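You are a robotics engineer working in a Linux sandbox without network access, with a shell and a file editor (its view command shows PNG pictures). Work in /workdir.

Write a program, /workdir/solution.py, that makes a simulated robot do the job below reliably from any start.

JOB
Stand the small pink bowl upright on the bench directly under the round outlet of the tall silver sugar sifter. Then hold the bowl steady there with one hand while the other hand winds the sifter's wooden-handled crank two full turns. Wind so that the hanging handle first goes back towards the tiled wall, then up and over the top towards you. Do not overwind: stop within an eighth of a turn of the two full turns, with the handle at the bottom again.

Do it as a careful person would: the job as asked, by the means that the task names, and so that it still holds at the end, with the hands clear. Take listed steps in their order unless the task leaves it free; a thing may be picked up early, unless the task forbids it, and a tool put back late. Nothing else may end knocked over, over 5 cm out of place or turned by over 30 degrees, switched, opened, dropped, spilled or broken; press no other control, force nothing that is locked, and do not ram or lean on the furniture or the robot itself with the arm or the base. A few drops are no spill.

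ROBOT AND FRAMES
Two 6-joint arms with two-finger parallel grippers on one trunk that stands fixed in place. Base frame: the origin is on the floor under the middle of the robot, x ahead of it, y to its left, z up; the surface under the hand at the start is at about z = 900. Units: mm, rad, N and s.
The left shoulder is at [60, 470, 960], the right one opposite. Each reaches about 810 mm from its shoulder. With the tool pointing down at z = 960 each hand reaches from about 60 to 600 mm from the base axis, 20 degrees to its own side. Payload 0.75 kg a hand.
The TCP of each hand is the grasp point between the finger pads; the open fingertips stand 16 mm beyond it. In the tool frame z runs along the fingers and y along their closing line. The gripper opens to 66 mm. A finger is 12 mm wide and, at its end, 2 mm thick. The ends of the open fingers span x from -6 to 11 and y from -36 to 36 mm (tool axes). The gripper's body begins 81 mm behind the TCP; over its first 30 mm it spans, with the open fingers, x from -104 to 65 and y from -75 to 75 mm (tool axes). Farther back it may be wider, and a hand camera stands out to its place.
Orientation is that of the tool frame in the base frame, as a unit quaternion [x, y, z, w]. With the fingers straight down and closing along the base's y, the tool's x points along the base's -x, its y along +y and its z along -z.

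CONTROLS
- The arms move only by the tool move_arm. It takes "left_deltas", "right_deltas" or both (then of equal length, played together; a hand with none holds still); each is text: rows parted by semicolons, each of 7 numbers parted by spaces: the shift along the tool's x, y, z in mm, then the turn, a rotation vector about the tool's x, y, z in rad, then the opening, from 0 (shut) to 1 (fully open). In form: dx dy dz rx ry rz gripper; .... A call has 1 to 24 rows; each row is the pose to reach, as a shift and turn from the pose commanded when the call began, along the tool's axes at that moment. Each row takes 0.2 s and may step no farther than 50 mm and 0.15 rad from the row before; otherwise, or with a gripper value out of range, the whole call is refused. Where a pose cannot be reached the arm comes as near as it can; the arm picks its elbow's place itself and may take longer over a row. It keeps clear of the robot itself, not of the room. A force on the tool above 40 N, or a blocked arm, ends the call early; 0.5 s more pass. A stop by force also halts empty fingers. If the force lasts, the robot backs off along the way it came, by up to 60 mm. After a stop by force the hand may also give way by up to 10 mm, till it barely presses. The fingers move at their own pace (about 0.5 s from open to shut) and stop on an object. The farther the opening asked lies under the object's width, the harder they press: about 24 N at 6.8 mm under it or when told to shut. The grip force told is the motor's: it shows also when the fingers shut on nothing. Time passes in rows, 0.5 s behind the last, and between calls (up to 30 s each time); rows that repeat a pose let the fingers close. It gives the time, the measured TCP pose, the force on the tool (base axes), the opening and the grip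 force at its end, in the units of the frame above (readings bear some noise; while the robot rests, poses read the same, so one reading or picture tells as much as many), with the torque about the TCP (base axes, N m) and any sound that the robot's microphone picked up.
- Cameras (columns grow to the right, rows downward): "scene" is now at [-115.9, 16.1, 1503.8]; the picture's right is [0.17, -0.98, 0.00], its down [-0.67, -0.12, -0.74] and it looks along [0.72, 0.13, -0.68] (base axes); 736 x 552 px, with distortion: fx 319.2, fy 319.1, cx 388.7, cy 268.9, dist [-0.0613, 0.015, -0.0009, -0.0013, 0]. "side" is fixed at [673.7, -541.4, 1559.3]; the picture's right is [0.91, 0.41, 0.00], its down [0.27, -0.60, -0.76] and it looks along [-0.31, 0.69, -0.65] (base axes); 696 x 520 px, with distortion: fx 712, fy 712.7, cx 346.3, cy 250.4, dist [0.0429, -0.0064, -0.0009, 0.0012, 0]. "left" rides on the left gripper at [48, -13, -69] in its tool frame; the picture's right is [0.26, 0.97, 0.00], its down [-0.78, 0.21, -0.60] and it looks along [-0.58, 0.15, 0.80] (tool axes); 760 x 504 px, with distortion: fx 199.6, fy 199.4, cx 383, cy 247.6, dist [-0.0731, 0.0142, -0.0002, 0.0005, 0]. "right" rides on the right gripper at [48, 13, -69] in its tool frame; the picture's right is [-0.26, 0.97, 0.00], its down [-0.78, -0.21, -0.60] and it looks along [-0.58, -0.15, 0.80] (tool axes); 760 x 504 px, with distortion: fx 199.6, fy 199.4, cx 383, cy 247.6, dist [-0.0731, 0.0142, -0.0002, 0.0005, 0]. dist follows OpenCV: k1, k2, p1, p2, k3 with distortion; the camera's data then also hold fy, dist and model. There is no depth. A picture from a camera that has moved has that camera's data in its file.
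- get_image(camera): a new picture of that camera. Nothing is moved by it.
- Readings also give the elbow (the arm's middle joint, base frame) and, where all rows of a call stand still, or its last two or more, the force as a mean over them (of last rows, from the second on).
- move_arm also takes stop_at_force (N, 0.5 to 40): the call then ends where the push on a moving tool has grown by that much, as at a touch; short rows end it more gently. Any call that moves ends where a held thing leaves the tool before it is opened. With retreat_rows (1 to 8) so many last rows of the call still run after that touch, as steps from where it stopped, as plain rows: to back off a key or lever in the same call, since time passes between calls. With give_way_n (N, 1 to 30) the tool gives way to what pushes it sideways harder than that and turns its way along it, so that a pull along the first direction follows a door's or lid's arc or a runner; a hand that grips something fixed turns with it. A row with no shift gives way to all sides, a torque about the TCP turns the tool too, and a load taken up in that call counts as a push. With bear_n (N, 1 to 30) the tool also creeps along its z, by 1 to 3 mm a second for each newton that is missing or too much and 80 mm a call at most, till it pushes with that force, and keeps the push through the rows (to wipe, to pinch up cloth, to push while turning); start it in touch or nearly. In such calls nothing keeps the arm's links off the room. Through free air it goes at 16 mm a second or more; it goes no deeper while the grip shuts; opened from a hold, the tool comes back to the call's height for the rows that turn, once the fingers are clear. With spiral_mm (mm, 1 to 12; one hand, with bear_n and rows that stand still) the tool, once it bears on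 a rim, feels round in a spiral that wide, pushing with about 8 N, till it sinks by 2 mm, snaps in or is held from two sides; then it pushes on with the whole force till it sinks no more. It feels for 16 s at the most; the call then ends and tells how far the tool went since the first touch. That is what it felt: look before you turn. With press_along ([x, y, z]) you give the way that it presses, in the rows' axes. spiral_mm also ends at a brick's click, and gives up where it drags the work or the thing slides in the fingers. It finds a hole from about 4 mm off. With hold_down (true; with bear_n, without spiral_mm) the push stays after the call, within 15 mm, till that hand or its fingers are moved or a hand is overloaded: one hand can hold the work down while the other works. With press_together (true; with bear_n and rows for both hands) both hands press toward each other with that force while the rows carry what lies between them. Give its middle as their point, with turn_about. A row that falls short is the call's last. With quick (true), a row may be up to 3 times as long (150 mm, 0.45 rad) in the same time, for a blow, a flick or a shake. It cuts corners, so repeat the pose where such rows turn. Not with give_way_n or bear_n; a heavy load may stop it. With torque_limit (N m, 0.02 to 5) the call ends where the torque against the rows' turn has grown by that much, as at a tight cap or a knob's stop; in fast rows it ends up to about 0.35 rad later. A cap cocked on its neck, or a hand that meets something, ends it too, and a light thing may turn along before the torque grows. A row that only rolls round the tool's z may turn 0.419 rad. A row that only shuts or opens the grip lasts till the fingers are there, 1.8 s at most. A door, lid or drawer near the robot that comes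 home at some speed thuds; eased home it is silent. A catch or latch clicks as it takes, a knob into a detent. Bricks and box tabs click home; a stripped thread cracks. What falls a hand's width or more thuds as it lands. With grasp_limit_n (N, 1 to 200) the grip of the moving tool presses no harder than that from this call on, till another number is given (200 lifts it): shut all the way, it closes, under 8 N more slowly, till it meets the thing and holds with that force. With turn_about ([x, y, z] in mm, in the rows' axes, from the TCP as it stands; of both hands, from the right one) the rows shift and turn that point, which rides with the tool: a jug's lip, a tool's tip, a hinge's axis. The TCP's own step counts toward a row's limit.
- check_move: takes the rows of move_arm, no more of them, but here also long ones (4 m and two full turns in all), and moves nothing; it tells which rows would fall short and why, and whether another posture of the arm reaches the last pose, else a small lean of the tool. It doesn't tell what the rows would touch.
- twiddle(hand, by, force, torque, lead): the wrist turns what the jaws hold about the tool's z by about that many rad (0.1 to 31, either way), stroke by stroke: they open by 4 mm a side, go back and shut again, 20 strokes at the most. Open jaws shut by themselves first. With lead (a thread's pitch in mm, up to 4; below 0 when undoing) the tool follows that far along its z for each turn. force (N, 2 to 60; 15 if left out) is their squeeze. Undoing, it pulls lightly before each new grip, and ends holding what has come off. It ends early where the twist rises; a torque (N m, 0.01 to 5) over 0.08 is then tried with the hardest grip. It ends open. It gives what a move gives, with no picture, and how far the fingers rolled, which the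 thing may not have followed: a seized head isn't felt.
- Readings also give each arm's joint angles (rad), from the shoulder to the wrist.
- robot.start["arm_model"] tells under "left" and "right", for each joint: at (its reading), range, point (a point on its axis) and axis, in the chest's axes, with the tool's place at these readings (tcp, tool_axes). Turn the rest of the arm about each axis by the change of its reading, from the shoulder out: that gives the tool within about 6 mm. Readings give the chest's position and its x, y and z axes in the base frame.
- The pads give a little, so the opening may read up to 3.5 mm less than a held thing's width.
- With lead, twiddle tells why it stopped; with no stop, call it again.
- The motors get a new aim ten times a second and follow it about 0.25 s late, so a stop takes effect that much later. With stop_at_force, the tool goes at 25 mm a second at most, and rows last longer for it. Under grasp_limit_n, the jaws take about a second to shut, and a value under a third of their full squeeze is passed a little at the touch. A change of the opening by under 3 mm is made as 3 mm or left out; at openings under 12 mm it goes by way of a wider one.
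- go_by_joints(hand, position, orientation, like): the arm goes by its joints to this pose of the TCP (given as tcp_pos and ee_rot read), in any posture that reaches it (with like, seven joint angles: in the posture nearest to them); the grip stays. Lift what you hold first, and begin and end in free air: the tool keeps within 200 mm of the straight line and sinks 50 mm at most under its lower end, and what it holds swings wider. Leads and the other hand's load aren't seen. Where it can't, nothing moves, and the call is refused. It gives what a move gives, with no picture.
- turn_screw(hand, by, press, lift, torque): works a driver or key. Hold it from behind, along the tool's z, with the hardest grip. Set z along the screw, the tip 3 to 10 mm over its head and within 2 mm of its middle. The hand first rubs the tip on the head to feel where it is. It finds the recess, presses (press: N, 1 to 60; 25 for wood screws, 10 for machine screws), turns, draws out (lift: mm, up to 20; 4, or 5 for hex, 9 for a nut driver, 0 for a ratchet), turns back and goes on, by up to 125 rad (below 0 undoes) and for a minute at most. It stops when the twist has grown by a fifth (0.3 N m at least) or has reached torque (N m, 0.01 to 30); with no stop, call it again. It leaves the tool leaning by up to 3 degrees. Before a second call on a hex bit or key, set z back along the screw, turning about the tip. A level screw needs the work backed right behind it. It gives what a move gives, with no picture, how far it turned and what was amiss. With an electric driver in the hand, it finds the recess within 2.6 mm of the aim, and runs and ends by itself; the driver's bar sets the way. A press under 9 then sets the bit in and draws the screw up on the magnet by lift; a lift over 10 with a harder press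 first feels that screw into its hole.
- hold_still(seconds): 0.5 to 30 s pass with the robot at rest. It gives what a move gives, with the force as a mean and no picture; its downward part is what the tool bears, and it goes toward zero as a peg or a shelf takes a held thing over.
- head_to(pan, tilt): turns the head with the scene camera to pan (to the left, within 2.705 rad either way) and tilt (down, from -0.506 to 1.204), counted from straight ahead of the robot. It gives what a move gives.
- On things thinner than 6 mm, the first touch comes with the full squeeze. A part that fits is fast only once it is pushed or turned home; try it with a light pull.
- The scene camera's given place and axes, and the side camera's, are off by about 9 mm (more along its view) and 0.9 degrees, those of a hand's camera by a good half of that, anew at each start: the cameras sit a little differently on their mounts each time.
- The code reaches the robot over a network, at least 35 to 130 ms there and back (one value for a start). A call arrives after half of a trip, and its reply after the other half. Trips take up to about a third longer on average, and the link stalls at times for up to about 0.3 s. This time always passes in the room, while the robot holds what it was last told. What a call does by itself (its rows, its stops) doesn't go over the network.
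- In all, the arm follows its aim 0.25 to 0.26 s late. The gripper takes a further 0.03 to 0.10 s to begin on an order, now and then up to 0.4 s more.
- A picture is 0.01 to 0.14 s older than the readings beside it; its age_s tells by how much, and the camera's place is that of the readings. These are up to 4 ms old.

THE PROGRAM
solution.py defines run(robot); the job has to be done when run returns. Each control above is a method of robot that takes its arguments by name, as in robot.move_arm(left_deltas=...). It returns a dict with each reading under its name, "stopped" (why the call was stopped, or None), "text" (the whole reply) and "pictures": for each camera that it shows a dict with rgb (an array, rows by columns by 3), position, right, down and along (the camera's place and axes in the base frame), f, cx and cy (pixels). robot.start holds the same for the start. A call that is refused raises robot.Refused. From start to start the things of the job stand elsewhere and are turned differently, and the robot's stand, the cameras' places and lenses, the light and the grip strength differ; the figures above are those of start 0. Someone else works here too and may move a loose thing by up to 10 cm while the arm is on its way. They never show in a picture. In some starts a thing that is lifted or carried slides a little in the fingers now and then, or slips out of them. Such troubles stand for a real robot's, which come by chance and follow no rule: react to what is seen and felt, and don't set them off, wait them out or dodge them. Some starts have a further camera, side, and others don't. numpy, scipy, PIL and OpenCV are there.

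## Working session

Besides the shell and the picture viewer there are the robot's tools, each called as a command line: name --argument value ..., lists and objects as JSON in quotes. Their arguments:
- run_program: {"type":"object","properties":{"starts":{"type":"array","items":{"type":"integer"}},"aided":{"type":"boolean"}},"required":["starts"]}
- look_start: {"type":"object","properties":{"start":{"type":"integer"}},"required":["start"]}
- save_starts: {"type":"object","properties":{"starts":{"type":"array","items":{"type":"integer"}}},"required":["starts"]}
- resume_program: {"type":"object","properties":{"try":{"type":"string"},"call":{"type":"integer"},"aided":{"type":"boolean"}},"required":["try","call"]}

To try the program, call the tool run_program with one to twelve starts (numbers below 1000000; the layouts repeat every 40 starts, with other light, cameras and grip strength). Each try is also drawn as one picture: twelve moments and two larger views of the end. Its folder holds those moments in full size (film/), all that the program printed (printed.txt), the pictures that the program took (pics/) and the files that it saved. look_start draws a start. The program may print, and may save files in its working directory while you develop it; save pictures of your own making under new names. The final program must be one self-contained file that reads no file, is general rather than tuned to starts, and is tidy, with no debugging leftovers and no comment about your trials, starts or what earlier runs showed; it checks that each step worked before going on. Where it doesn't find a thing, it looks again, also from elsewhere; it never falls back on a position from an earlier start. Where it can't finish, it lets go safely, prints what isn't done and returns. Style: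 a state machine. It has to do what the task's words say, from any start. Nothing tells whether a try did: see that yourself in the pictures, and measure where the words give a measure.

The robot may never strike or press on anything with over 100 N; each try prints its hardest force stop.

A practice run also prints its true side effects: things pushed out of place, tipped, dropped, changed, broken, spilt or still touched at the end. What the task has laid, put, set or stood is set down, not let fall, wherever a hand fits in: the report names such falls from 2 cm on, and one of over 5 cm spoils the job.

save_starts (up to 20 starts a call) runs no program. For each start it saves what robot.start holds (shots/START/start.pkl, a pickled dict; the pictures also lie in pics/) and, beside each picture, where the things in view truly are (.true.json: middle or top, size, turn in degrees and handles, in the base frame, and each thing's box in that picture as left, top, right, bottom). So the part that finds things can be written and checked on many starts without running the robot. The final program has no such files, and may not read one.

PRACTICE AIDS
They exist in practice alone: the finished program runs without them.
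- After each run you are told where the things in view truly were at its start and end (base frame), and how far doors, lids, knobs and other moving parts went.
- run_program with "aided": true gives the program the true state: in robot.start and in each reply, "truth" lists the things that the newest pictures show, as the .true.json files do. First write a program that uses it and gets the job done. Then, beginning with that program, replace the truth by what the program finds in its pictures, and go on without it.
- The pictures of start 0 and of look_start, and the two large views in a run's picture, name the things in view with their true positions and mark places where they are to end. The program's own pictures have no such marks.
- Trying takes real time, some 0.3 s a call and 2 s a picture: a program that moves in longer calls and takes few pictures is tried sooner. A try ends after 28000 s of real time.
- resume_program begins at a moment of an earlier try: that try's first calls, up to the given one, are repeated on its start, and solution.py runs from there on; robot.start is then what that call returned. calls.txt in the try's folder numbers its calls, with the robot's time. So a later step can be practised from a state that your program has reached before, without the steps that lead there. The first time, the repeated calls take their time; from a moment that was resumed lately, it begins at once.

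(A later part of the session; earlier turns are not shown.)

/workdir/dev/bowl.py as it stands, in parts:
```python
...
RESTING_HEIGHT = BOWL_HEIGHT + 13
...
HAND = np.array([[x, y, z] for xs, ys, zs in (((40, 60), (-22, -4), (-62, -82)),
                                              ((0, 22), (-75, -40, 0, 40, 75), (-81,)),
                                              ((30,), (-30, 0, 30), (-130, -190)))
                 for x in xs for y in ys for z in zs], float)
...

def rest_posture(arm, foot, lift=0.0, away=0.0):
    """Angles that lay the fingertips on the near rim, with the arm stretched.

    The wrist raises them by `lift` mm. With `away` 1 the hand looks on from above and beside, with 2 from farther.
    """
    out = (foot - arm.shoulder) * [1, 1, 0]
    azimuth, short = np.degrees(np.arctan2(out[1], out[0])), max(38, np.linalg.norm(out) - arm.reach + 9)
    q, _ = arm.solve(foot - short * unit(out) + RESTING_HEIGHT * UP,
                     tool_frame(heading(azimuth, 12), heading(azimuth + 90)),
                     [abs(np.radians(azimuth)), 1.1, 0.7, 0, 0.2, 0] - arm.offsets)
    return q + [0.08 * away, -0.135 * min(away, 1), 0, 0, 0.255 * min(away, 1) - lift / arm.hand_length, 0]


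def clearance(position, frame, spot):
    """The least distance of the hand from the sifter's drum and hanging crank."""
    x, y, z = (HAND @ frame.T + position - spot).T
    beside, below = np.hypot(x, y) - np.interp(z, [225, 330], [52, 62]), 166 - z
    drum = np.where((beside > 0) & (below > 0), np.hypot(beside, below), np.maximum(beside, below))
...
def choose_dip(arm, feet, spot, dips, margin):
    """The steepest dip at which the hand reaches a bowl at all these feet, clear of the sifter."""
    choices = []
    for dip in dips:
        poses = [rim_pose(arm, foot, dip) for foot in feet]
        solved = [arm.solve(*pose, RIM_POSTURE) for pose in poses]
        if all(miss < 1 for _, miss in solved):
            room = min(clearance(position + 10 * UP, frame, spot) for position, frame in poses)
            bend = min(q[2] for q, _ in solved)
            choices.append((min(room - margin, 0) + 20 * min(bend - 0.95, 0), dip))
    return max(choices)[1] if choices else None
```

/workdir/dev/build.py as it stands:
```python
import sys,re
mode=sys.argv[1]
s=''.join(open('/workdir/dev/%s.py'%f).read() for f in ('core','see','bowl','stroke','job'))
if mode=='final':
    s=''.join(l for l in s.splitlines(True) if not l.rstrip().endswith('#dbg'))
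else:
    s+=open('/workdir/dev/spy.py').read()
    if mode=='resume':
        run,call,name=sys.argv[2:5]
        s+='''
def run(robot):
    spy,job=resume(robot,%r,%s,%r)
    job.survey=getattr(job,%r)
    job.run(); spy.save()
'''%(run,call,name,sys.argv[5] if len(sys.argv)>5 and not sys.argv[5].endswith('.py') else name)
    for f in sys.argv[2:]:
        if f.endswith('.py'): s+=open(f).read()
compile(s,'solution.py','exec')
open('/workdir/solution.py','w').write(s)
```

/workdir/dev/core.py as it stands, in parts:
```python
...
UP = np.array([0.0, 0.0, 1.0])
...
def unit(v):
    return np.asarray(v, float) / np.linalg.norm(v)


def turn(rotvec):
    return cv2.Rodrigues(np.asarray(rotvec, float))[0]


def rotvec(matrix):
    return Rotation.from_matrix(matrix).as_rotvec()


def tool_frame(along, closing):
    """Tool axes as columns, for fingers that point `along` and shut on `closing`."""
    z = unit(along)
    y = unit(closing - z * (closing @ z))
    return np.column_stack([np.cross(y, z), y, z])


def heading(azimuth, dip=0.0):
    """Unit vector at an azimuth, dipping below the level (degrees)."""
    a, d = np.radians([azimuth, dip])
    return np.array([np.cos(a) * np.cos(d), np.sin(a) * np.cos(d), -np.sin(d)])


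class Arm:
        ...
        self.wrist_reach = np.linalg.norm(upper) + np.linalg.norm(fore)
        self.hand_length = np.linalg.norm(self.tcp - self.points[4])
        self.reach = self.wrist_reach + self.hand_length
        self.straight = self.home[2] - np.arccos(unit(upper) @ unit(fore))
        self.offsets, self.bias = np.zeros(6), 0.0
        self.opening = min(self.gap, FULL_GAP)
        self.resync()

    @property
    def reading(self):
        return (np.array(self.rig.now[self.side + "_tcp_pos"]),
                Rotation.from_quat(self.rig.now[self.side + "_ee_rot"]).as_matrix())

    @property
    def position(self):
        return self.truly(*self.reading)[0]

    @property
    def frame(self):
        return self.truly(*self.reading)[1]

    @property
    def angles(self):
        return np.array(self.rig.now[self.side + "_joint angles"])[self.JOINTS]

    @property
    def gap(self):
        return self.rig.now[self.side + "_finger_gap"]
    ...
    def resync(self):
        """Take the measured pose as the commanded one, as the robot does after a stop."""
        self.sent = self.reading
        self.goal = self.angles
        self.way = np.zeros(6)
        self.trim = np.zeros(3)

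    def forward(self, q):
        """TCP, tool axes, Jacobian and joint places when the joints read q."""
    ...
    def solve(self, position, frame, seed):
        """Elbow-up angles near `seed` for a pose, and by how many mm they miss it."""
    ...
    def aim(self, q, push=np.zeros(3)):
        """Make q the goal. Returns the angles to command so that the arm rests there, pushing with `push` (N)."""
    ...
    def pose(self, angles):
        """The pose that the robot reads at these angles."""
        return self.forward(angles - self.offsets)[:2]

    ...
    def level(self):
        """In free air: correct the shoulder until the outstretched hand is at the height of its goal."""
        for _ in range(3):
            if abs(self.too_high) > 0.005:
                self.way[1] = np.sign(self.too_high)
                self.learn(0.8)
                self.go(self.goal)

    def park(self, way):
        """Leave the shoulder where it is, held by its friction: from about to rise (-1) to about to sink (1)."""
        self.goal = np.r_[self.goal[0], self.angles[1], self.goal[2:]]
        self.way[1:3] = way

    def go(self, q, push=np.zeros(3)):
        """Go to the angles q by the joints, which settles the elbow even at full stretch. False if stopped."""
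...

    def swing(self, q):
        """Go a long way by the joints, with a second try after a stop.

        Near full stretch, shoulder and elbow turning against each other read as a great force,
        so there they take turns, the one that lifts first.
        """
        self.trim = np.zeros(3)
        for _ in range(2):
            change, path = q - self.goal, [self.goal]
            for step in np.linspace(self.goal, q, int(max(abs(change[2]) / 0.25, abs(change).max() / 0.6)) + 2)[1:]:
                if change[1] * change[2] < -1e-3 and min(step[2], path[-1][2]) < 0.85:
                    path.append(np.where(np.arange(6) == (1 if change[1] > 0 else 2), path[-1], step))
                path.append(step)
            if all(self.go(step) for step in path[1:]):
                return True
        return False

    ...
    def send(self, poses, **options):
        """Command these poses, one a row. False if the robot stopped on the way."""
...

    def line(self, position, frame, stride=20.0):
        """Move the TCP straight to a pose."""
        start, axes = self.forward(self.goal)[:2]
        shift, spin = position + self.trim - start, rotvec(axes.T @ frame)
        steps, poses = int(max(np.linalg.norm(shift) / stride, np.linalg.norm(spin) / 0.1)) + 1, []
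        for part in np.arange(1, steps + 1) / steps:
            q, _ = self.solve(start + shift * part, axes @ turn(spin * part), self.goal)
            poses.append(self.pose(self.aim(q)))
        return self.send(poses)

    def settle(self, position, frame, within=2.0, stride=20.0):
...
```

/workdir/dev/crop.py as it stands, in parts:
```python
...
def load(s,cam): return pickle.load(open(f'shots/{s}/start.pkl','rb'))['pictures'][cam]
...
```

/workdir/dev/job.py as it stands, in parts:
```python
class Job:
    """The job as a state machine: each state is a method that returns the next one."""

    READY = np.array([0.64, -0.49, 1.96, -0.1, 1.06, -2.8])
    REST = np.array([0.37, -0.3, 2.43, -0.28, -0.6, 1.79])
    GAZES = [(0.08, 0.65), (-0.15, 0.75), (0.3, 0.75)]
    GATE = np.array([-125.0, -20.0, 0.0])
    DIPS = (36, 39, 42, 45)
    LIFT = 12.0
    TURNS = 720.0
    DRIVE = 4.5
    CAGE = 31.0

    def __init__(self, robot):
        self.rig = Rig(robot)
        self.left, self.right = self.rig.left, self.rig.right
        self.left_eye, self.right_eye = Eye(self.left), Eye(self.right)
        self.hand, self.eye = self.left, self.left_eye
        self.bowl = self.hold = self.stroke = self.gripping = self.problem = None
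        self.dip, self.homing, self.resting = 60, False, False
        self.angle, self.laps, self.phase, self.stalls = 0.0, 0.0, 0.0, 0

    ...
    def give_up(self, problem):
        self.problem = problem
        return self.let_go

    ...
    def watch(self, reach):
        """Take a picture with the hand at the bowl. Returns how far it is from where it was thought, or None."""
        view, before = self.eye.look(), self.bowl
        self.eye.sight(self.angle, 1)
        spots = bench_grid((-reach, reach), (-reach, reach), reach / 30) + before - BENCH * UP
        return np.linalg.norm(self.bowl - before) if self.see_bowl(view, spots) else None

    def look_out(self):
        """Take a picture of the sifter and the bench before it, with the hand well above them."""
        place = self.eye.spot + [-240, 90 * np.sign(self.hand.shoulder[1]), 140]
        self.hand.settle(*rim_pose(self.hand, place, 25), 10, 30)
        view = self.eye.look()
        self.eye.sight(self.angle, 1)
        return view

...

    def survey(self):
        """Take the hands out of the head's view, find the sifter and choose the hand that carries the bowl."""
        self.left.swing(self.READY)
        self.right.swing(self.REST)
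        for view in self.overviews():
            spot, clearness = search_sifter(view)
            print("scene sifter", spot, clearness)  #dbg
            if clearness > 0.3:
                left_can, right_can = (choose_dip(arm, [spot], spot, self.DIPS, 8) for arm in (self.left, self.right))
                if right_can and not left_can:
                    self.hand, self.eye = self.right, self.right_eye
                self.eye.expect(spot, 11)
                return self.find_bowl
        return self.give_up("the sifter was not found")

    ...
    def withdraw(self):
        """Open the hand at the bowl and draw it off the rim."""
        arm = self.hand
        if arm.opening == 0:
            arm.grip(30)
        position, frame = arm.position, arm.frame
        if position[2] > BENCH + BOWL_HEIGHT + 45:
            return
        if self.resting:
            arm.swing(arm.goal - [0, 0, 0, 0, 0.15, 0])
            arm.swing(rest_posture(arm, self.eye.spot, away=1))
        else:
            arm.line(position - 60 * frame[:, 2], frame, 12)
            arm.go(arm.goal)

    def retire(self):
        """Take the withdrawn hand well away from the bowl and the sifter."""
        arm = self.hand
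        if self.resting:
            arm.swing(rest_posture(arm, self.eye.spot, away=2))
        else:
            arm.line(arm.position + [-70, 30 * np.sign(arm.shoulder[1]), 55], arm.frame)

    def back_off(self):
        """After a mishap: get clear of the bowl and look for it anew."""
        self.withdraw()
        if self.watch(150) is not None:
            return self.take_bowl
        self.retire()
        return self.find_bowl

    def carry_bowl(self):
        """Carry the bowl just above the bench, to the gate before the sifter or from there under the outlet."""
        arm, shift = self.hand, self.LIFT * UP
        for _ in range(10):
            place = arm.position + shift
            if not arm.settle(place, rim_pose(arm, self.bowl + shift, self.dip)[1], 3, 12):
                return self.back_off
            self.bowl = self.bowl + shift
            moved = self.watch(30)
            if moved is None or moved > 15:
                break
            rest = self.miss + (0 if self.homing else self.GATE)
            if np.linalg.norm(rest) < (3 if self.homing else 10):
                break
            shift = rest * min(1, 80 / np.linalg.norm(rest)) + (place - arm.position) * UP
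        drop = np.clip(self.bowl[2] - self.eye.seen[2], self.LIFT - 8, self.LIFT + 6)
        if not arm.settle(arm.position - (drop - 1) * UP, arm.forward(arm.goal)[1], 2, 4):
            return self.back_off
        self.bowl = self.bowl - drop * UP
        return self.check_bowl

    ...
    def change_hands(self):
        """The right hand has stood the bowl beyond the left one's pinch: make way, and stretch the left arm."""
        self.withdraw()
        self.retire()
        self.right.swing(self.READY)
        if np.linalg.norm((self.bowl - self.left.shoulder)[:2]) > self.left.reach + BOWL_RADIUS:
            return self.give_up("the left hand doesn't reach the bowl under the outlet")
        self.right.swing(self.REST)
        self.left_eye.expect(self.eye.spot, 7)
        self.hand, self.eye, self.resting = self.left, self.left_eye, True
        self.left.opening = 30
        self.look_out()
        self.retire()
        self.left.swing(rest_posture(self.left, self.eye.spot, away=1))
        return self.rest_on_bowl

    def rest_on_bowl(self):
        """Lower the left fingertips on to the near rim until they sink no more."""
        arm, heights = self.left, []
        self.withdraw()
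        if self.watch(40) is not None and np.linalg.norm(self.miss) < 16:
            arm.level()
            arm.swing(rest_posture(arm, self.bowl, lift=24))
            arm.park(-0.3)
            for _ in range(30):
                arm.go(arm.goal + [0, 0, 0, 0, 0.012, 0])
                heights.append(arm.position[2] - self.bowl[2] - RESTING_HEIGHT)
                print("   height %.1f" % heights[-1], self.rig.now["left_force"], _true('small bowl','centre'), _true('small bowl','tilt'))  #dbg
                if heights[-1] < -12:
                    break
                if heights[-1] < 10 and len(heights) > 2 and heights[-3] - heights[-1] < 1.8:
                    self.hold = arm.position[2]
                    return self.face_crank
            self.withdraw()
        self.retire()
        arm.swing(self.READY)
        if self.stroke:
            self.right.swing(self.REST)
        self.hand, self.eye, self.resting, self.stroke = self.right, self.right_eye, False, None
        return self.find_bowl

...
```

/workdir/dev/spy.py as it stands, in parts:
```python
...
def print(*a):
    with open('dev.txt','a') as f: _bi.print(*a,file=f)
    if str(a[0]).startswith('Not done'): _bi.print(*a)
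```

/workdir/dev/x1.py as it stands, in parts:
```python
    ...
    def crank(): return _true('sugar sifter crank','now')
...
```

```bash
cd /workdir && cat > dev/c2.py <<'E'
import sys,pickle,numpy as np
np.set_printoptions(precision=1,suppress=True,linewidth=220)
run,side,a,b=sys.argv[1],sys.argv[2],int(sys.argv[3]),int(sys.argv[4])
log=pickle.load(open('/workdir/runs/%s/log.pkl'%run,'rb'))
for i,(n,k,d) in enumerate(log):
    if a<=i<=b and n!='get_image':
        rows=k.get(side+'_deltas','')
        T={t['name']:t for t in d.get('truth',[]) or []}
        print(i,n[:4],len(rows.split(';')),np.array([float(v) for v in rows.split(';')[-1].split()])[:3] if rows else '','pos',d[side+'_tcp_pos'],'q',np.round(np.array(d[side+'_joint angles'])[[0,1,3,4,5,6]]*1000).astype(int),'gap',d[side+'_finger_gap'],'f',d[side+'_force'],d[side+'_ft_torque'],T.get('small bowl',{}).get('centre'))
E
python dev/c2.py 033_start31 right 58 104; ls runs/033_start31; cat runs/033_start31/printed.txt | head
```

```text
58 move 1 [  8.1   0.5 -14.9] pos [506.4, -110.8, 958.0] q [  841   389  1656 -1103   553 -1969] gap 29.7 f [10.8, 11.0, -5.3] [0.19, -0.07, 0.33] [516.0, -154.0, 928.0]
59 move 2 [0. 0. 0.] pos [504.6, -112.2, 958.5] q [  841   382  1665 -1103   552 -1963] gap 6.9 f [6.3, 8.3, 0.9] [-0.18, 0.13, -0.37] [516.0, -152.0, 928.0]
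60 move 2 [ 16.4   5.  -10.8] pos [504.6, -113.8, 968.0] q [  841   367  1651 -1054   574 -2025] gap 6.0 f [1.3, 0.0, -9.8] [0.26, -0.07, 0.34] [520.0, -148.0, 933.0]
62 move 7 [24.9 16.6 77.5] pos [583.0, -104.1, 968.3] q [  756   585  1285  -871   648 -2257] gap 5.7 f [-15.8, -14.3, -2.5] [0.22, -0.1, 0.26] [598.0, -139.0, 934.0]
64 move 4 [24.3  4.8 31.3] pos [618.0, -93.1, 966.9] q [  730   724  1035  -756   721 -2382] gap 5.7 f [-30.4, -22.0, -4.8] [0.6, -1.51, 0.22] [632.0, -128.0, 933.0]
65 move 1 [3.4 2.5 1.1] pos [617.6, -90.8, 966.4] q [  731   730  1023  -747   730 -2379] gap 5.7 f [8.2, 8.9, 2.4] [-0.17, 0.23, -0.34] [632.0, -125.0, 932.0]
66 move 2 [0. 0. 0.] pos [617.5, -90.9, 965.2] q [  731   730  1028  -749   726 -2382] gap 29.7 f [10.6, 12.5, 2.1] [-0.2, 0.22, -0.31] [633.0, -120.0, 928.0]
67 move 5 [ 21.5   9.  -80.3] pos [572.3, -99.3, 1022.9] q [  778   517  1223  -787   740 -2327] gap 29.7 f [17.2, 15.8, 0.8] [0.28, -0.05, 0.26] [633.0, -120.0, 928.0]
68 go_b 1  pos [570.0, -99.8, 1021.4] q [  780   515  1225  -782   752 -2321] gap 29.7 f [-0.5, -0.2, 0.4] [0.06, -0.14, 0.19] [633.0, -120.0, 928.0]
70 move 1 [ -3.  -10.9 -26. ] pos [547.7, -90.9, 1017.7] q [  826   483  1288  -824   761 -2292] gap 29.7 f [15.3, 15.4, -0.1] [0.26, -0.04, 0.25] [633.0, -120.0, 928.0]
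72 move 4 [-10.8  -6.1  74.1] pos [594.3, -83.1, 982.5] q [  771   654  1115  -806   721 -2332] gap 29.7 f [-16.4, -13.8, -1.2] [-0.28, 0.11, -0.31] [633.0, -120.0, 928.0]
74 move 4 [-2.8 -0.8 39.1] pos [623.7, -78.0, 955.6] q [  742   785   970  -773   714 -2384] gap 29.7 f [-19.2, -17.1, -2.0] [0.06, -0.16, 0.11] [633.0, -120.0, 928.0]
76 move 2 [0. 0. 0.] pos [625.1, -79.1, 955.8] q [  738   789   962  -771   717 -2393] gap 5.4 f [-8.8, -7.1, 3.6] [-0.23, 0.17, -0.26] [632.0, -119.0, 929.0]
77 move 2 [ 32.9  12.3 -26.1] pos [625.4, -80.1, 964.4] q [  737   785   932  -735   752 -2428] gap 4.2 f [10.1, 11.3, -7.3] [-0.22, 0.09, -0.27] [636.0, -119.0, 935.0]
78 move 1 [ 2. -3. -3.] pos [624.7, -79.3, 964.7] q [  740   785   930  -735   754 -2428] gap 4.2 f [-0.3, -1.4, -10.7] [0.25, -0.24, 0.26] [635.0, -118.0, 935.0]
79 move 1 [2.1 4.2 0. ] pos [623.9, -79.2, 964.8] q [  740   785   930  -726   756 -2436] gap 4.2 f [8.2, 10.1, -9.8] [0.07, -0.26, 0.03] [635.0, -117.0, 935.0]
80 move 1 [-20.9  -5.4  17.5] pos [623.6, -79.5, 964.7] q [  738   785   925  -714   764 -2452] gap 4.2 f [-24.3, -19.9, -6.7] [0.38, -0.37, 0.09] [634.0, -118.0, 935.0]
82 move 2 [ 24.3  19.5 -16.2] pos [623.3, -80.8, 963.8] q [  737   787   920  -702   775 -2471] gap 4.2 f [-6.4, 1.0, -15.9] [-0.05, -0.8, 0.11] [634.0, -119.0, 934.0]
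83 move 1 [4.7 8.1 2.2] pos [623.1, -80.9, 963.1] q [  735   787   916  -682   777 -2494] gap 4.2 f [-21.6, -5.9, -18.6] [-0.4, -1.25, -0.47] [634.0, -119.0, 934.0]
84 move 1 [-21.    2.2  21.6] pos [633.7, -90.6, 962.0] q [  709   798   902  -667   768 -2531] gap 3.9 f [-27.5, -17.8, -10.5] [-0.62, -0.32, -0.27] [645.0, -130.0, 933.0]
85 move 1 [ 13.    2.1 -19. ] pos [637.9, -97.2, 962.0] q [  698   796   908  -674   763 -2515] gap 3.9 f [1.7, 1.0, -0.4] [-0.03, -0.26, 0.14] [649.0, -136.0, 933.0]
86 move 2 [0. 0. 0.] pos [637.7, -97.3, 961.8] q [  698   796   908  -674   764 -2519] gap 30.0 f [3.3, 3.8, 1.3] [-0.29, 0.18, -0.31] [650.0, -135.0, 928.0]
87 move 6 [ 22.1  10.6 -82.3] pos [626.9, -98.2, 961.9] q [  709   759   965  -677   763 -2505] gap 30.0 f [-21.8, -18.5, -5.1] [0.08, -0.33, 0.05] [650.0, -135.0, 928.0]
88 go_b 1  pos [626.7, -98.4, 961.8] q [  709   759   967  -677   763 -2503] gap 30.0 f [8.3, 9.4, 0.4] [-0.38, 0.16, -0.2] [650.0, -135.0, 928.0]
90 move 3 [  2.4  -1.4 -88.5] pos [561.9, -103.6, 1014.2] q [  798   480  1339  -942   693 -2173] gap 30.0 f [15.2, 14.8, 0.5] [-0.19, 0.23, -0.29] [648.0, -135.0, 928.0]
92 move 4 [-15.2  -4.5  72.8] pos [608.8, -96.8, 979.9] q [  745   658  1148  -904   670 -2239] gap 30.0 f [-15.9, -13.6, -0.8] [-0.24, 0.07, -0.3] [648.0, -135.0, 928.0]
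94 move 5 [-1.9  2.  39.6] pos [641.4, -93.2, 956.5] q [  710   792   979  -857   672 -2309] gap 30.0 f [-19.2, -17.1, -0.6] [0.0, -0.1, 0.15] [648.0, -135.0, 928.0]
96 move 2 [0. 0. 0.] pos [642.5, -93.5, 957.4] q [  709   796   970  -848   674 -2323] gap 6.3 f [-8.2, -8.2, 1.6] [0.06, 0.05, 0.02] [649.0, -134.0, 928.0]
97 move 2 [ 35.   11.2 -25.3] pos [641.2, -94.2, 964.3] q [  709   792   942  -794   709 -2382] gap 3.3 f [-14.3, -11.7, -13.8] [0.2, -0.69, 0.32] [650.0, -135.0, 933.0]
98 move 1 [-20.8  -5.7  15.6] pos [641.6, -94.5, 964.6] q [  709   794   939  -798   714 -2377] gap 3.3 f [-21.3, -18.4, -4.2] [0.01, -0.01, -0.19] [650.0, -136.0, 933.0]
99 move 1 [ 3.4  0.8 -1.5] pos [642.1, -94.4, 964.5] q [  709   801   925  -789   724 -2386] gap 3.3 f [-25.1, -21.7, -7.7] [0.25, -0.69, 0.26] [651.0, -135.0, 932.0]
100 move 1 [ 20.9   6.5 -15.4] pos [641.5, -94.0, 963.8] q [  709   803   918  -770   733 -2400] gap 3.3 f [-12.6, -8.5, -14.2] [0.32, -0.75, 0.24] [650.0, -135.0, 932.0]
102 move 1 [ -1.2 -10.2 -11.8] pos [636.2, -91.6, 963.7] q [  719   789   942  -787   730 -2393] gap 3.3 f [28.8, 25.5, -6.3] [0.08, 0.27, -0.19] [645.0, -133.0, 931.0]
103 move 1 [-2.  -1.7 -2.1] pos [634.4, -91.2, 964.1] q [  723   784   951  -794   731 -2384] gap 3.3 f [-13.4, -10.7, -2.4] [-0.18, -0.16, -0.08] [644.0, -132.0, 928.0]
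104 move 2 [0. 0. 0.] pos [634.3, -91.1, 964.1] q [  721   785   951  -792   731 -2386] gap 30.3 f [-16.7, -13.8, -3.5] [0.07, -0.15, 0.04] [644.0, -132.0, 928.0]
calls.txt
dev.txt
film
film.png
log.pkl
ov_022.jpg
ov_024.jpg
ov_026.jpg
ov_028.jpg
ov_031.jpg
ov_039.jpg
ov_041.jpg
ov_044.jpg
ov_046.jpg
ov_049.jpg
ov_053.jpg
ov_055.jpg
ov_057.jpg
ov_061.jpg
ov_063.jpg
ov_069.jpg
ov_071.jpg
ov_073.jpg
ov_075.jpg
ov_081.jpg
ov_089.jpg
ov_091.jpg
ov_093.jpg
ov_095.jpg
ov_101.jpg
ov_107.jpg
ov_109.jpg
ov_111.jpg
ov_113.jpg
ov_119.jpg
ov_124.jpg
ov_129.jpg
ov_131.jpg
ov_133.jpg
ov_136.jpg
ov_144.jpg
ov_152.jpg
ov_154.jpg
ov_156.jpg
ov_161.jpg
ov_173.jpg
ov_175.jpg
ov_177.jpg
ov_179.jpg
ov_187.jpg
ov_195.jpg
ov_197.jpg
ov_199.jpg
ov_201.jpg
ov_207.jpg
ov_212.jpg
ov_215.jpg
ov_218.jpg
ov_221.jpg
ov_223.jpg
ov_239.jpg
ov_248.jpg
ov_280.jpg
ov_281.jpg
ov_283.jpg
ov_289.jpg
ov_292.jpg
ov_295.jpg
ov_298.jpg
ov_301.jpg
ov_304.jpg
ov_309.jpg
ov_318.jpg
ov_324.jpg
ov_327.jpg
ov_331.jpg
ov_335.jpg
ov_338.jpg
ov_343.jpg
ov_346.jpg
ov_349.jpg
ov_352.jpg
ov_355.jpg
ov_358.jpg
ov_363.jpg
ov_371.jpg
ov_377.jpg
ov_380.jpg
ov_384.jpg
ov_387.jpg
ov_393.jpg
ov_396.jpg
ov_399.jpg
ov_404.jpg
ov_408.jpg
pics
printed.txt
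solution.py
states.pkl
```

```bash
cd /workdir && cat > dev/c3.py <<'E'
import sys,pickle,numpy as np
np.set_printoptions(precision=1,suppress=True,linewidth=220)
run,side,a,b=sys.argv[1],sys.argv[2],int(sys.argv[3]),int(sys.argv[4])
log=pickle.load(open('/workdir/runs/%s/log.pkl'%run,'rb')); J=[0,1,3,4,5,6]
for i,(n,k,d) in enumerate(log):
    if a<=i<=b and n!='get_image':
        print(i,n[:4],k.get('hand'),'cmd',np.round(np.array(k.get('like',[0]*7))[J]*1000).astype(int),'q',np.round(np.array(d[side+'_joint angles'])[J]*1000).astype(int),'pos',d[side+'_tcp_pos'],'f',d[side+'_force'],'STOP' if d.get('stopped') else '')
E
python dev/c3.py 033_start71 left 128 146; python dev/c3.py 033_start31 left 238 274; python - <<'E'
import pickle,numpy as np
for r,k in (('033_start71',(138,'rest_on_bowl')),('033_start71',(175,'find_bowl')),('033_start31',(247,'rest_on_bowl')),('033_start31',(273,'face_crank'))):
    s=pickle.load(open('/workdir/runs/%s/states.pkl'%r,'rb'))[k]['left']; print(r,k,np.round(s['offsets'],3),s['straight'],s['reach'],s['limits'][1:3])
E
```

```text
128 go_b right cmd [ 368 -296 2433 -280 -609 1790] q [  641  -490  1960  -101  1059 -2794] pos [330.4, 290.3, 1119.8] f [7.7, -6.9, 7.0] 
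129 move None cmd [0 0 0 0 0 0] q [  972   237  1534  -712   318 -2222] pos [431.7, -1.6, 1094.0] f [-7.1, 14.2, -1.7] 
131 go_b left cmd [  962   376  1320  -575   335 -1752] q [  965   382  1335  -576   339 -1763] pos [455.4, -37.3, 1090.0] f [-10.2, 16.5, -4.1] 
132 go_b left cmd [  952   522  1118  -415   351 -1305] q [  953   525  1141  -417   347 -1316] pos [476.7, -70.2, 1080.7] f [-11.2, 17.1, -2.9] 
133 go_b left cmd [ 943  669  916 -254  367 -858] q [ 946  677  932 -260  370 -862] pos [494.8, -101.3, 1068.6] f [-15.4, 21.8, -5.4] 
134 go_b left cmd [ 934  636  714  -94  383 -412] q [ 935  674  730  -91  384 -428] pos [495.0, -109.3, 1165.9] f [-6.7, 8.7, -10.1] 
135 go_b left cmd [ 934  816  729  -94  383 -412] q [ 937  826  728  -93  386 -414] pos [508.2, -127.7, 1053.1] f [3.5, -5.3, 6.1] 
136 go_b left cmd [925 783 513  67 400  35] q [927 810 527  54 400  42] pos [504.9, -130.4, 1160.2] f [-13.0, 15.7, -8.6] 
137 go_b left cmd [925 964 527  67 400  35] q [925 976 522  79 408  28] pos [518.2, -148.3, 1036.3] f [2.0, -3.8, 3.7] 
138 go_b left cmd [845 964 527  67 400  35] q [845 981 525  80 407  26] pos [566.3, -109.8, 1030.0] f [8.2, -8.4, 6.2] 
140 go_b left cmd [763 930 364  72  88  32] q [ 848 1038  401  -42  328   94] pos [579.4, -114.8, 1060.8] f [3.7, -6.7, 1.8] STOP
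141 go_b left cmd [763 991 364  72  88  32] q [ 827 1068  389  -26  267  115] pos [593.6, -108.6, 1055.3] f [5.1, -7.4, 3.0] STOP
142 go_b left cmd [ 827 1026  379  -26  280  115] q [ 826 1058  387   -7  293  115] pos [592.3, -107.4, 1059.8] f [-2.5, 5.6, -0.5] 
143 go_b left cmd [ 827 1026  379  -26  292  115] q [ 826 1059  389  -10  286  101] pos [592.8, -107.6, 1058.4] f [10.6, -13.4, -0.2] 
144 go_b left cmd [ 827 1026  379  -26  304  115] q [ 826 1058  394   -9  295   98] pos [592.3, -107.1, 1055.3] f [-2.3, 1.4, -3.2] 
145 go_b left cmd [ 827 1026  379  -26  316  115] q [ 827 1056  382  -38  318  129] pos [591.7, -105.9, 1059.6] f [-14.9, 17.0, -4.8] 
146 go_b left cmd [ 827 1026  379  -26  328  115] q [ 826 1058  387  -37  323  127] pos [593.1, -105.0, 1053.9] f [8.7, -9.0, 0.7] 
238 move None cmd [0 0 0 0 0 0] q [  970   250  1538  -716   311 -2208] pos [432.7, -2.7, 1085.5] f [-6.5, 14.2, -1.7] 
240 go_b left cmd [  965   392  1300  -586   340 -1741] q [  967   396  1318  -588   339 -1749] pos [456.9, -41.3, 1089.0] f [-9.4, 16.7, -4.6] 
241 go_b left cmd [  956   550  1078  -424   365 -1297] q [  958   555  1098  -417   363 -1314] pos [479.7, -76.6, 1079.4] f [-12.6, 19.0, -4.7] 
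242 go_b left cmd [ 947  708  857 -261  390 -852] q [ 949  712  880 -262  387 -867] pos [497.7, -107.7, 1065.4] f [-15.5, 23.1, -5.6] 
243 go_b left cmd [ 938  675  635  -99  415 -408] q [ 941  709  656 -108  414 -407] pos [496.2, -114.4, 1170.3] f [-7.5, 10.3, -9.6] 
244 go_b left cmd [ 938  866  649  -99  416 -408] q [ 939  871  656  -86  415 -417] pos [511.3, -133.8, 1048.5] f [2.7, -4.9, 4.9] 
245 go_b left cmd [929 832 413  64 441  37] q [932 846 443  61 435  30] pos [503.5, -134.4, 1167.9] f [-15.3, 18.4, -8.0] 
246 go_b left cmd [ 929 1024  427   64  441   37] q [ 932 1030  447   51  440   47] pos [518.5, -154.2, 1024.0] f [-18.9, 24.3, -2.9] 
247 go_b left cmd [ 849 1024  427   64  441   37] q [ 850 1047  435   59  445   38] pos [567.6, -116.4, 1016.2] f [9.3, -11.4, 3.1] 
249 go_b left cmd [849 968 427  64 441  37] q [ 850 1025  440   66  443   35] pos [566.7, -115.3, 1031.9] f [7.4, -8.2, -4.2] 
250 go_b left cmd [ 849 1019  427   64  441   37] q [ 850 1028  454   70  429   30] pos [566.7, -116.3, 1024.0] f [9.4, -10.3, 5.2] 
251 go_b left cmd [ 765 1112  511   83   14   17] q [ 757 1121  504   79   23   23] pos [637.5, -76.0, 1004.5] f [7.4, -2.6, 4.5] 
252 go_b left cmd [ 765 1073  498   83   36   17] q [ 768 1129  506   63   33   37] pos [631.5, -82.1, 996.3] f [17.6, -12.4, -4.5] 
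253 go_b left cmd [ 765 1073  498   83   48   17] q [ 766 1127  504  110   44  -14] pos [631.6, -81.9, 995.3] f [31.8, -15.1, -5.9] 
254 go_b left cmd [ 765 1073  498   83   60   17] q [ 761 1114  508  134   68  -33] pos [633.6, -78.1, 999.7] f [-13.3, 5.2, -4.0] 
255 go_b left cmd [ 765 1073  498   83   72   17] q [ 763 1107  511   77   68   23] pos [633.0, -78.5, 1003.7] f [-16.9, 9.2, -3.9] 
256 go_b left cmd [ 765 1073  498   83   84   17] q [ 764 1103  517   49   75   51] pos [631.7, -78.9, 1003.5] f [-4.6, 3.1, -3.1] 
257 go_b left cmd [ 765 1073  498   83   96   17] q [ 761 1096  517   93   94    9] pos [632.6, -76.7, 1004.8] f [-19.8, 12.2, -0.5] 
258 go_b left cmd [ 765 1073  498   83  108   17] q [ 763 1094  511   26  112   75] pos [631.3, -77.6, 1004.6] f [-19.1, 16.5, -2.8] 
259 go_b left cmd [ 765 1073  498   83  120   17] q [ 763 1098  508   87  117   10] pos [630.3, -78.7, 1003.3] f [17.8, -10.6, 1.4] 
260 go_b left cmd [ 765 1073  498   83  132   17] q [ 763 1098  510   68  124   30] pos [630.4, -78.3, 1001.5] f [12.6, -7.9, 1.5] 
261 go_b left cmd [ 765 1073  498   83  144   17] q [ 763 1096  513   49  136   52] pos [630.5, -77.3, 998.8] f [-13.3, 9.9, -1.9] 
262 go_b left cmd [ 765 1073  498   83  156   17] q [ 763 1098  510  112  148  -14] pos [628.6, -78.9, 996.5] f [16.0, -10.5, 1.1] 
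263 go_b left cmd [ 765 1073  498   83  168   17] q [ 763 1094  513   93  171    7] pos [628.2, -77.8, 992.5] f [-21.3, 17.0, -2.3] 
264 go_b left cmd [ 765 1073  498   83  180   17] q [ 763 1094  510   77  180   19] pos [628.3, -77.3, 992.7] f [-22.2, 18.3, -1.7] 
265 go_b left cmd [ 765 1073  498   83  192   17] q [ 763 1096  513   66  190   33] pos [628.1, -76.7, 988.2] f [2.3, -0.5, -0.8] 
266 go_b left cmd [ 765 1073  498   83  204   17] q [ 763 1094  513   94  202    3] pos [626.8, -77.5, 986.1] f [-21.6, 15.8, -2.5] 
267 go_b left cmd [ 765 1073  498   83  216   17] q [ 763 1096  511   87  213    9] pos [626.6, -76.9, 984.4] f [-11.3, 9.9, -1.2] 
268 go_b left cmd [ 765 1073  498   83  228   17] q [ 763 1096  510   80  225   19] pos [626.2, -76.5, 982.3] f [9.1, -6.6, 1.6] 
269 go_b left cmd [ 765 1073  498   83  240   17] q [ 763 1096  517   70  227   28] pos [626.1, -75.8, 978.5] f [15.7, -12.0, -0.4] 
270 go_b left cmd [ 765 1073  498   83  252   17] q [ 763 1094  520   79  246   17] pos [625.0, -75.3, 974.6] f [-17.3, 15.0, -3.4] 
271 go_b left cmd [ 765 1073  498   83  264   17] q [ 763 1098  515   72  255   28] pos [625.0, -75.2, 973.3] f [16.8, -12.3, 0.5] 
272 go_b left cmd [ 765 1073  498   83  276   17] q [ 763 1096  517   91  262    7] pos [623.8, -75.4, 972.3] f [-9.5, 6.4, -1.8] 
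273 go_b left cmd [ 765 1073  498   83  288   17] q [ 763 1096  515   86  267   14] pos [623.7, -75.3, 972.2] f [17.7, -15.4, 2.3] 
274 move None cmd [0 0 0 0 0 0] q [ 763 1096  515   86  267   14] pos [623.7, -75.3, 972.2] f [19.0, -16.3, 2.0] 
033_start71 (138, 'rest_on_bowl') [ 0.016  0.013 -0.006 -0.068 -0.01  -0.036] 0.1957889159751871 805.6419972395151 [[-1.81514  1.22173]
 [ 0.03491  3.10669]]
033_start71 (175, 'find_bowl') [ 0.013  0.009 -0.005 -0.073 -0.014 -0.032] 0.1957889159751871 805.6419972395151 [[-1.81514  1.22173]
 [ 0.03491  3.10669]]
033_start31 (247, 'rest_on_bowl') [ 0.016  0.006 -0.003 -0.064 -0.008 -0.038] 0.1960672994259467 805.497373395 [[-1.81514  1.22173]
 [ 0.03491  3.10669]]
033_start31 (273, 'face_crank') [ 0.017  0.01  -0.006 -0.083 -0.005 -0.017] 0.1960672994259467 805.497373395 [[-1.81514  1.22173]
 [ 0.03491  3.10669]]
```

```bash
cd /workdir && rm -rf /tmp/dev_backup_4 && cp -r dev /tmp/dev_backup_4 && cp -r dev /workdir/dev_backup_4 && python - <<'E'
import re
def sub(f,a,b):
    s=open('dev/'+f).read(); assert s.count(a)==1,(f,a,s.count(a)); open('dev/'+f,'w').write(s.replace(a,b))
sub('core.py','''        """Move the TCP straight to a pose."""
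        start, axes = self.forward(self.goal)[:2]
        shift, spin = position + self.trim - start, rotvec(axes.T @ frame)
        steps, poses = int(max(np.linalg.norm(shift) / stride, np.linalg.norm(spin) / 0.1)) + 1, []
        for part in np.arange(1, steps + 1) / steps:
            q, _ = self.solve(start + shift * part, axes @ turn(spin * part), self.goal)
            poses.append(self.pose(self.aim(q)))
        return self.send(poses)
''','''        """Move the TCP straight to a pose. A stretched arm, whose friction reads as a force, may try again."""
        for _ in range(3):
            start, axes = self.forward(self.goal)[:2]
            shift, spin = position + self.trim - start, rotvec(axes.T @ frame)
            steps, poses = int(max(np.linalg.norm(shift) / stride, np.linalg.norm(spin) / 0.1)) + 1, []
            for part in np.arange(1, steps + 1) / steps:
                q, _ = self.solve(start + shift * part, axes @ turn(spin * part), self.goal)
                poses.append(self.pose(self.aim(q)))
            if self.send(poses):
                return True
            if "force" not in self.rig.now["stopped"] or self.angles[2] > 1.15:
                break
        return False
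''')
sub('bowl.py','''def rest_posture(arm, foot, lift=0.0, away=0.0):
    """Angles that lay the fingertips on the near rim, with the arm stretched.

    The wrist raises them by `lift` mm. With `away` 1 the hand looks on from above and beside, with 2 from farther.
    """
    out = (foot - arm.shoulder) * [1, 1, 0]
    azimuth, short = np.degrees(np.arctan2(out[1], out[0])), max(38, np.linalg.norm(out) - arm.reach + 9)
    q, _ = arm.solve(foot - short * unit(out) + RESTING_HEIGHT * UP,
                     tool_frame(heading(azimuth, 12), heading(azimuth + 90)),
                     [abs(np.radians(azimuth)), 1.1, 0.7, 0, 0.2, 0] - arm.offsets)
    return q + [0.08 * away, -0.135 * min(away, 1), 0, 0, 0.255 * min(away, 1) - lift / arm.hand_length, 0]


def clearance(position, frame, spot):
    """The least distance of the hand from the sifter's drum and hanging crank."""
    x, y, z = (HAND @ frame.T + position - spot).T
''','''def rest_posture(arm, foot, elbow=None, lift=0.0, away=0.0):
    """Angles that lay the fingertips on the near rim, with the arm stretched or its elbow as given.

    The wrist raises them by `lift` mm. With `away` 1 the hand looks on from above and beside, with more from farther.
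    """
    out = (foot - arm.shoulder) * [1, 1, 0]
    azimuth, short = np.degrees(np.arctan2(out[1], out[0])), max(32, np.linalg.norm(out) - arm.reach + 11)
    q, _ = arm.solve(foot - short * unit(out) + RESTING_HEIGHT * UP,
                     tool_frame(heading(azimuth, 12), heading(azimuth + 90)),
                     [abs(np.radians(azimuth)), 1.1, 0.7, 0, 0.2, 0] - arm.offsets)
    if elbow is not None:
        rise = arm.forward(q)[2][2]
        q[1:3] += (elbow - q[2]) * np.array([-rise[2] / rise[1], 1])
    return q + [0.08 * away, -0.135 * min(away, 1), 0, 0, 0.255 * min(away, 1) - lift / arm.hand_length, 0]


def clearance(arm, position, frame, spot):
    """The least distance of the hand from the sifter's drum and hanging crank."""
    x, y, z = (HAND * [1, np.sign(arm.shoulder[1]), 1] @ frame.T + position - spot).T
''')
sub('bowl.py','clearance(position + 10 * UP, frame, spot)','clearance(arm, position + 10 * UP, frame, spot)')
sub('job.py','''        self.bowl = self.hold = self.stroke = self.gripping = self.problem = None
        self.dip, self.homing, self.resting = 60, False, False
''','''        self.bowl = self.hold = self.resting_elbow = self.stroke = self.gripping = self.problem = None
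        self.dip, self.homing = 60, False
''')
sub('job.py','''    def survey(self):
''','''    @property
    def resting(self):
        """Whether the left hand steadies the bowl by resting on it rather than by a pinch."""
        return self.resting_elbow is not None

    def hover(self, away):
        """Take the stretched left hand to a place above and beside the bowl."""
        q = rest_posture(self.left, self.eye.spot, self.resting_elbow, away=away)
        return any(self.left.go(q) for _ in range(3))

    def survey(self):
''')
sub('job.py','''            arm.swing(arm.goal - [0, 0, 0, 0, 0.15, 0])
            arm.swing(rest_posture(arm, self.eye.spot, away=1))
''','''            arm.bend(-0.15)
            self.hover(1)
''')
sub('job.py','''            arm.swing(rest_posture(arm, self.eye.spot, away=2))
''','''            self.hover(2.5)
''')
sub('job.py','''        arm, shift = self.hand, self.LIFT * UP
''','''        arm = self.hand
        lift = self.SKIM if self.homing and arm is self.right else self.LIFT
        shift = lift * UP
''')
sub('job.py','self.LIFT - 8, self.LIFT + 6)','lift / 3, lift * 1.5)')
sub('job.py','''    LIFT = 12.0
''','''    LIFT = 12.0
    SKIM = 4.0  # The right hand's camera passes under the drum and leaves room for no more.
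''')
sub('job.py','''        self.hand, self.eye, self.resting = self.left, self.left_eye, True
        self.left.opening = 30
        self.look_out()
        self.retire()
        self.left.swing(rest_posture(self.left, self.eye.spot, away=1))
        return self.rest_on_bowl
''','''        self.hand, self.eye, self.left.opening = self.left, self.left_eye, 30
        self.look_out()
        stretched = rest_posture(self.left, self.eye.spot, away=2.5)
        self.resting_elbow = stretched[2]
        if not (self.left.swing(stretched, 4) and self.hover(1)):
            return self.give_up("the left hand was stopped on its way to the bowl")
        return self.rest_on_bowl
''')
sub('job.py','''        if self.watch(40) is not None and np.linalg.norm(self.miss) < 16:
            arm.level()
            arm.swing(rest_posture(arm, self.bowl, lift=24))
            arm.park(-0.3)
            for _ in range(30):
                arm.go(arm.goal + [0, 0, 0, 0, 0.012, 0])
''','''        arm.level()
        if (self.watch(40) is not None and np.linalg.norm(self.miss) < 16
                and arm.go(rest_posture(arm, self.bowl, self.resting_elbow, lift=24))):
            arm.park(0)
            for _ in range(30):
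                arm.bend(0.012)
''')
sub('job.py','''        self.retire()
        arm.swing(self.READY)
        if self.stroke:
            self.right.swing(self.REST)
        self.hand, self.eye, self.resting, self.stroke = self.right, self.right_eye, False, None
''','''        self.retire()
        self.hand, self.eye, self.resting_elbow, self.stroke = self.right, self.right_eye, None, None
        if not (arm.swing(self.READY, 6) and self.right.swing(self.REST, 4)):
            return self.give_up("the bowl is not held, and the hands were stopped on their way back")
''')
sub('core.py','''    def swing(self, q):
        """Go a long way by the joints, with a second try after a stop.
''','''    def swing(self, q, tries=2):
        """Go a long way by the joints, with another try after a stop.
''')
sub('core.py','''        self.trim = np.zeros(3)
        for _ in range(2):
''','''        self.trim = np.zeros(3)
        for _ in range(tries):
''')
sub('core.py','''    def line(self''','''    def bend(self, angle):
        """Bend the wrist alone."""
        return self.send([self.pose(self.aim(self.goal + angle * np.eye(6)[4]))])

    def line(self''')
E
python dev/build.py dev && grep -n "resting" dev/job.py dev/spy.py
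```

```text
dev/job.py:22:        self.bowl = self.hold = self.resting_elbow = self.stroke = self.gripping = self.problem = None
dev/job.py:80:    def resting(self):
dev/job.py:81:        """Whether the left hand steadies the bowl by resting on it rather than by a pinch."""
dev/job.py:82:        return self.resting_elbow is not None
dev/job.py:86:        q = rest_posture(self.left, self.eye.spot, self.resting_elbow, away=away)
dev/job.py:150:        if self.resting:
dev/job.py:160:        if self.resting:
dev/job.py:234:        self.resting_elbow = stretched[2]
dev/job.py:245:                and arm.go(rest_posture(arm, self.bowl, self.resting_elbow, lift=24))):
dev/job.py:258:        self.hand, self.eye, self.resting_elbow, self.stroke = self.right, self.right_eye, None, None
dev/job.py:264:        return abs((self.left.position[2] if self.resting else self.left.gap) - self.hold) < 3
dev/job.py:322:            return self.rest_on_bowl if self.resting else self.check_bowl
```

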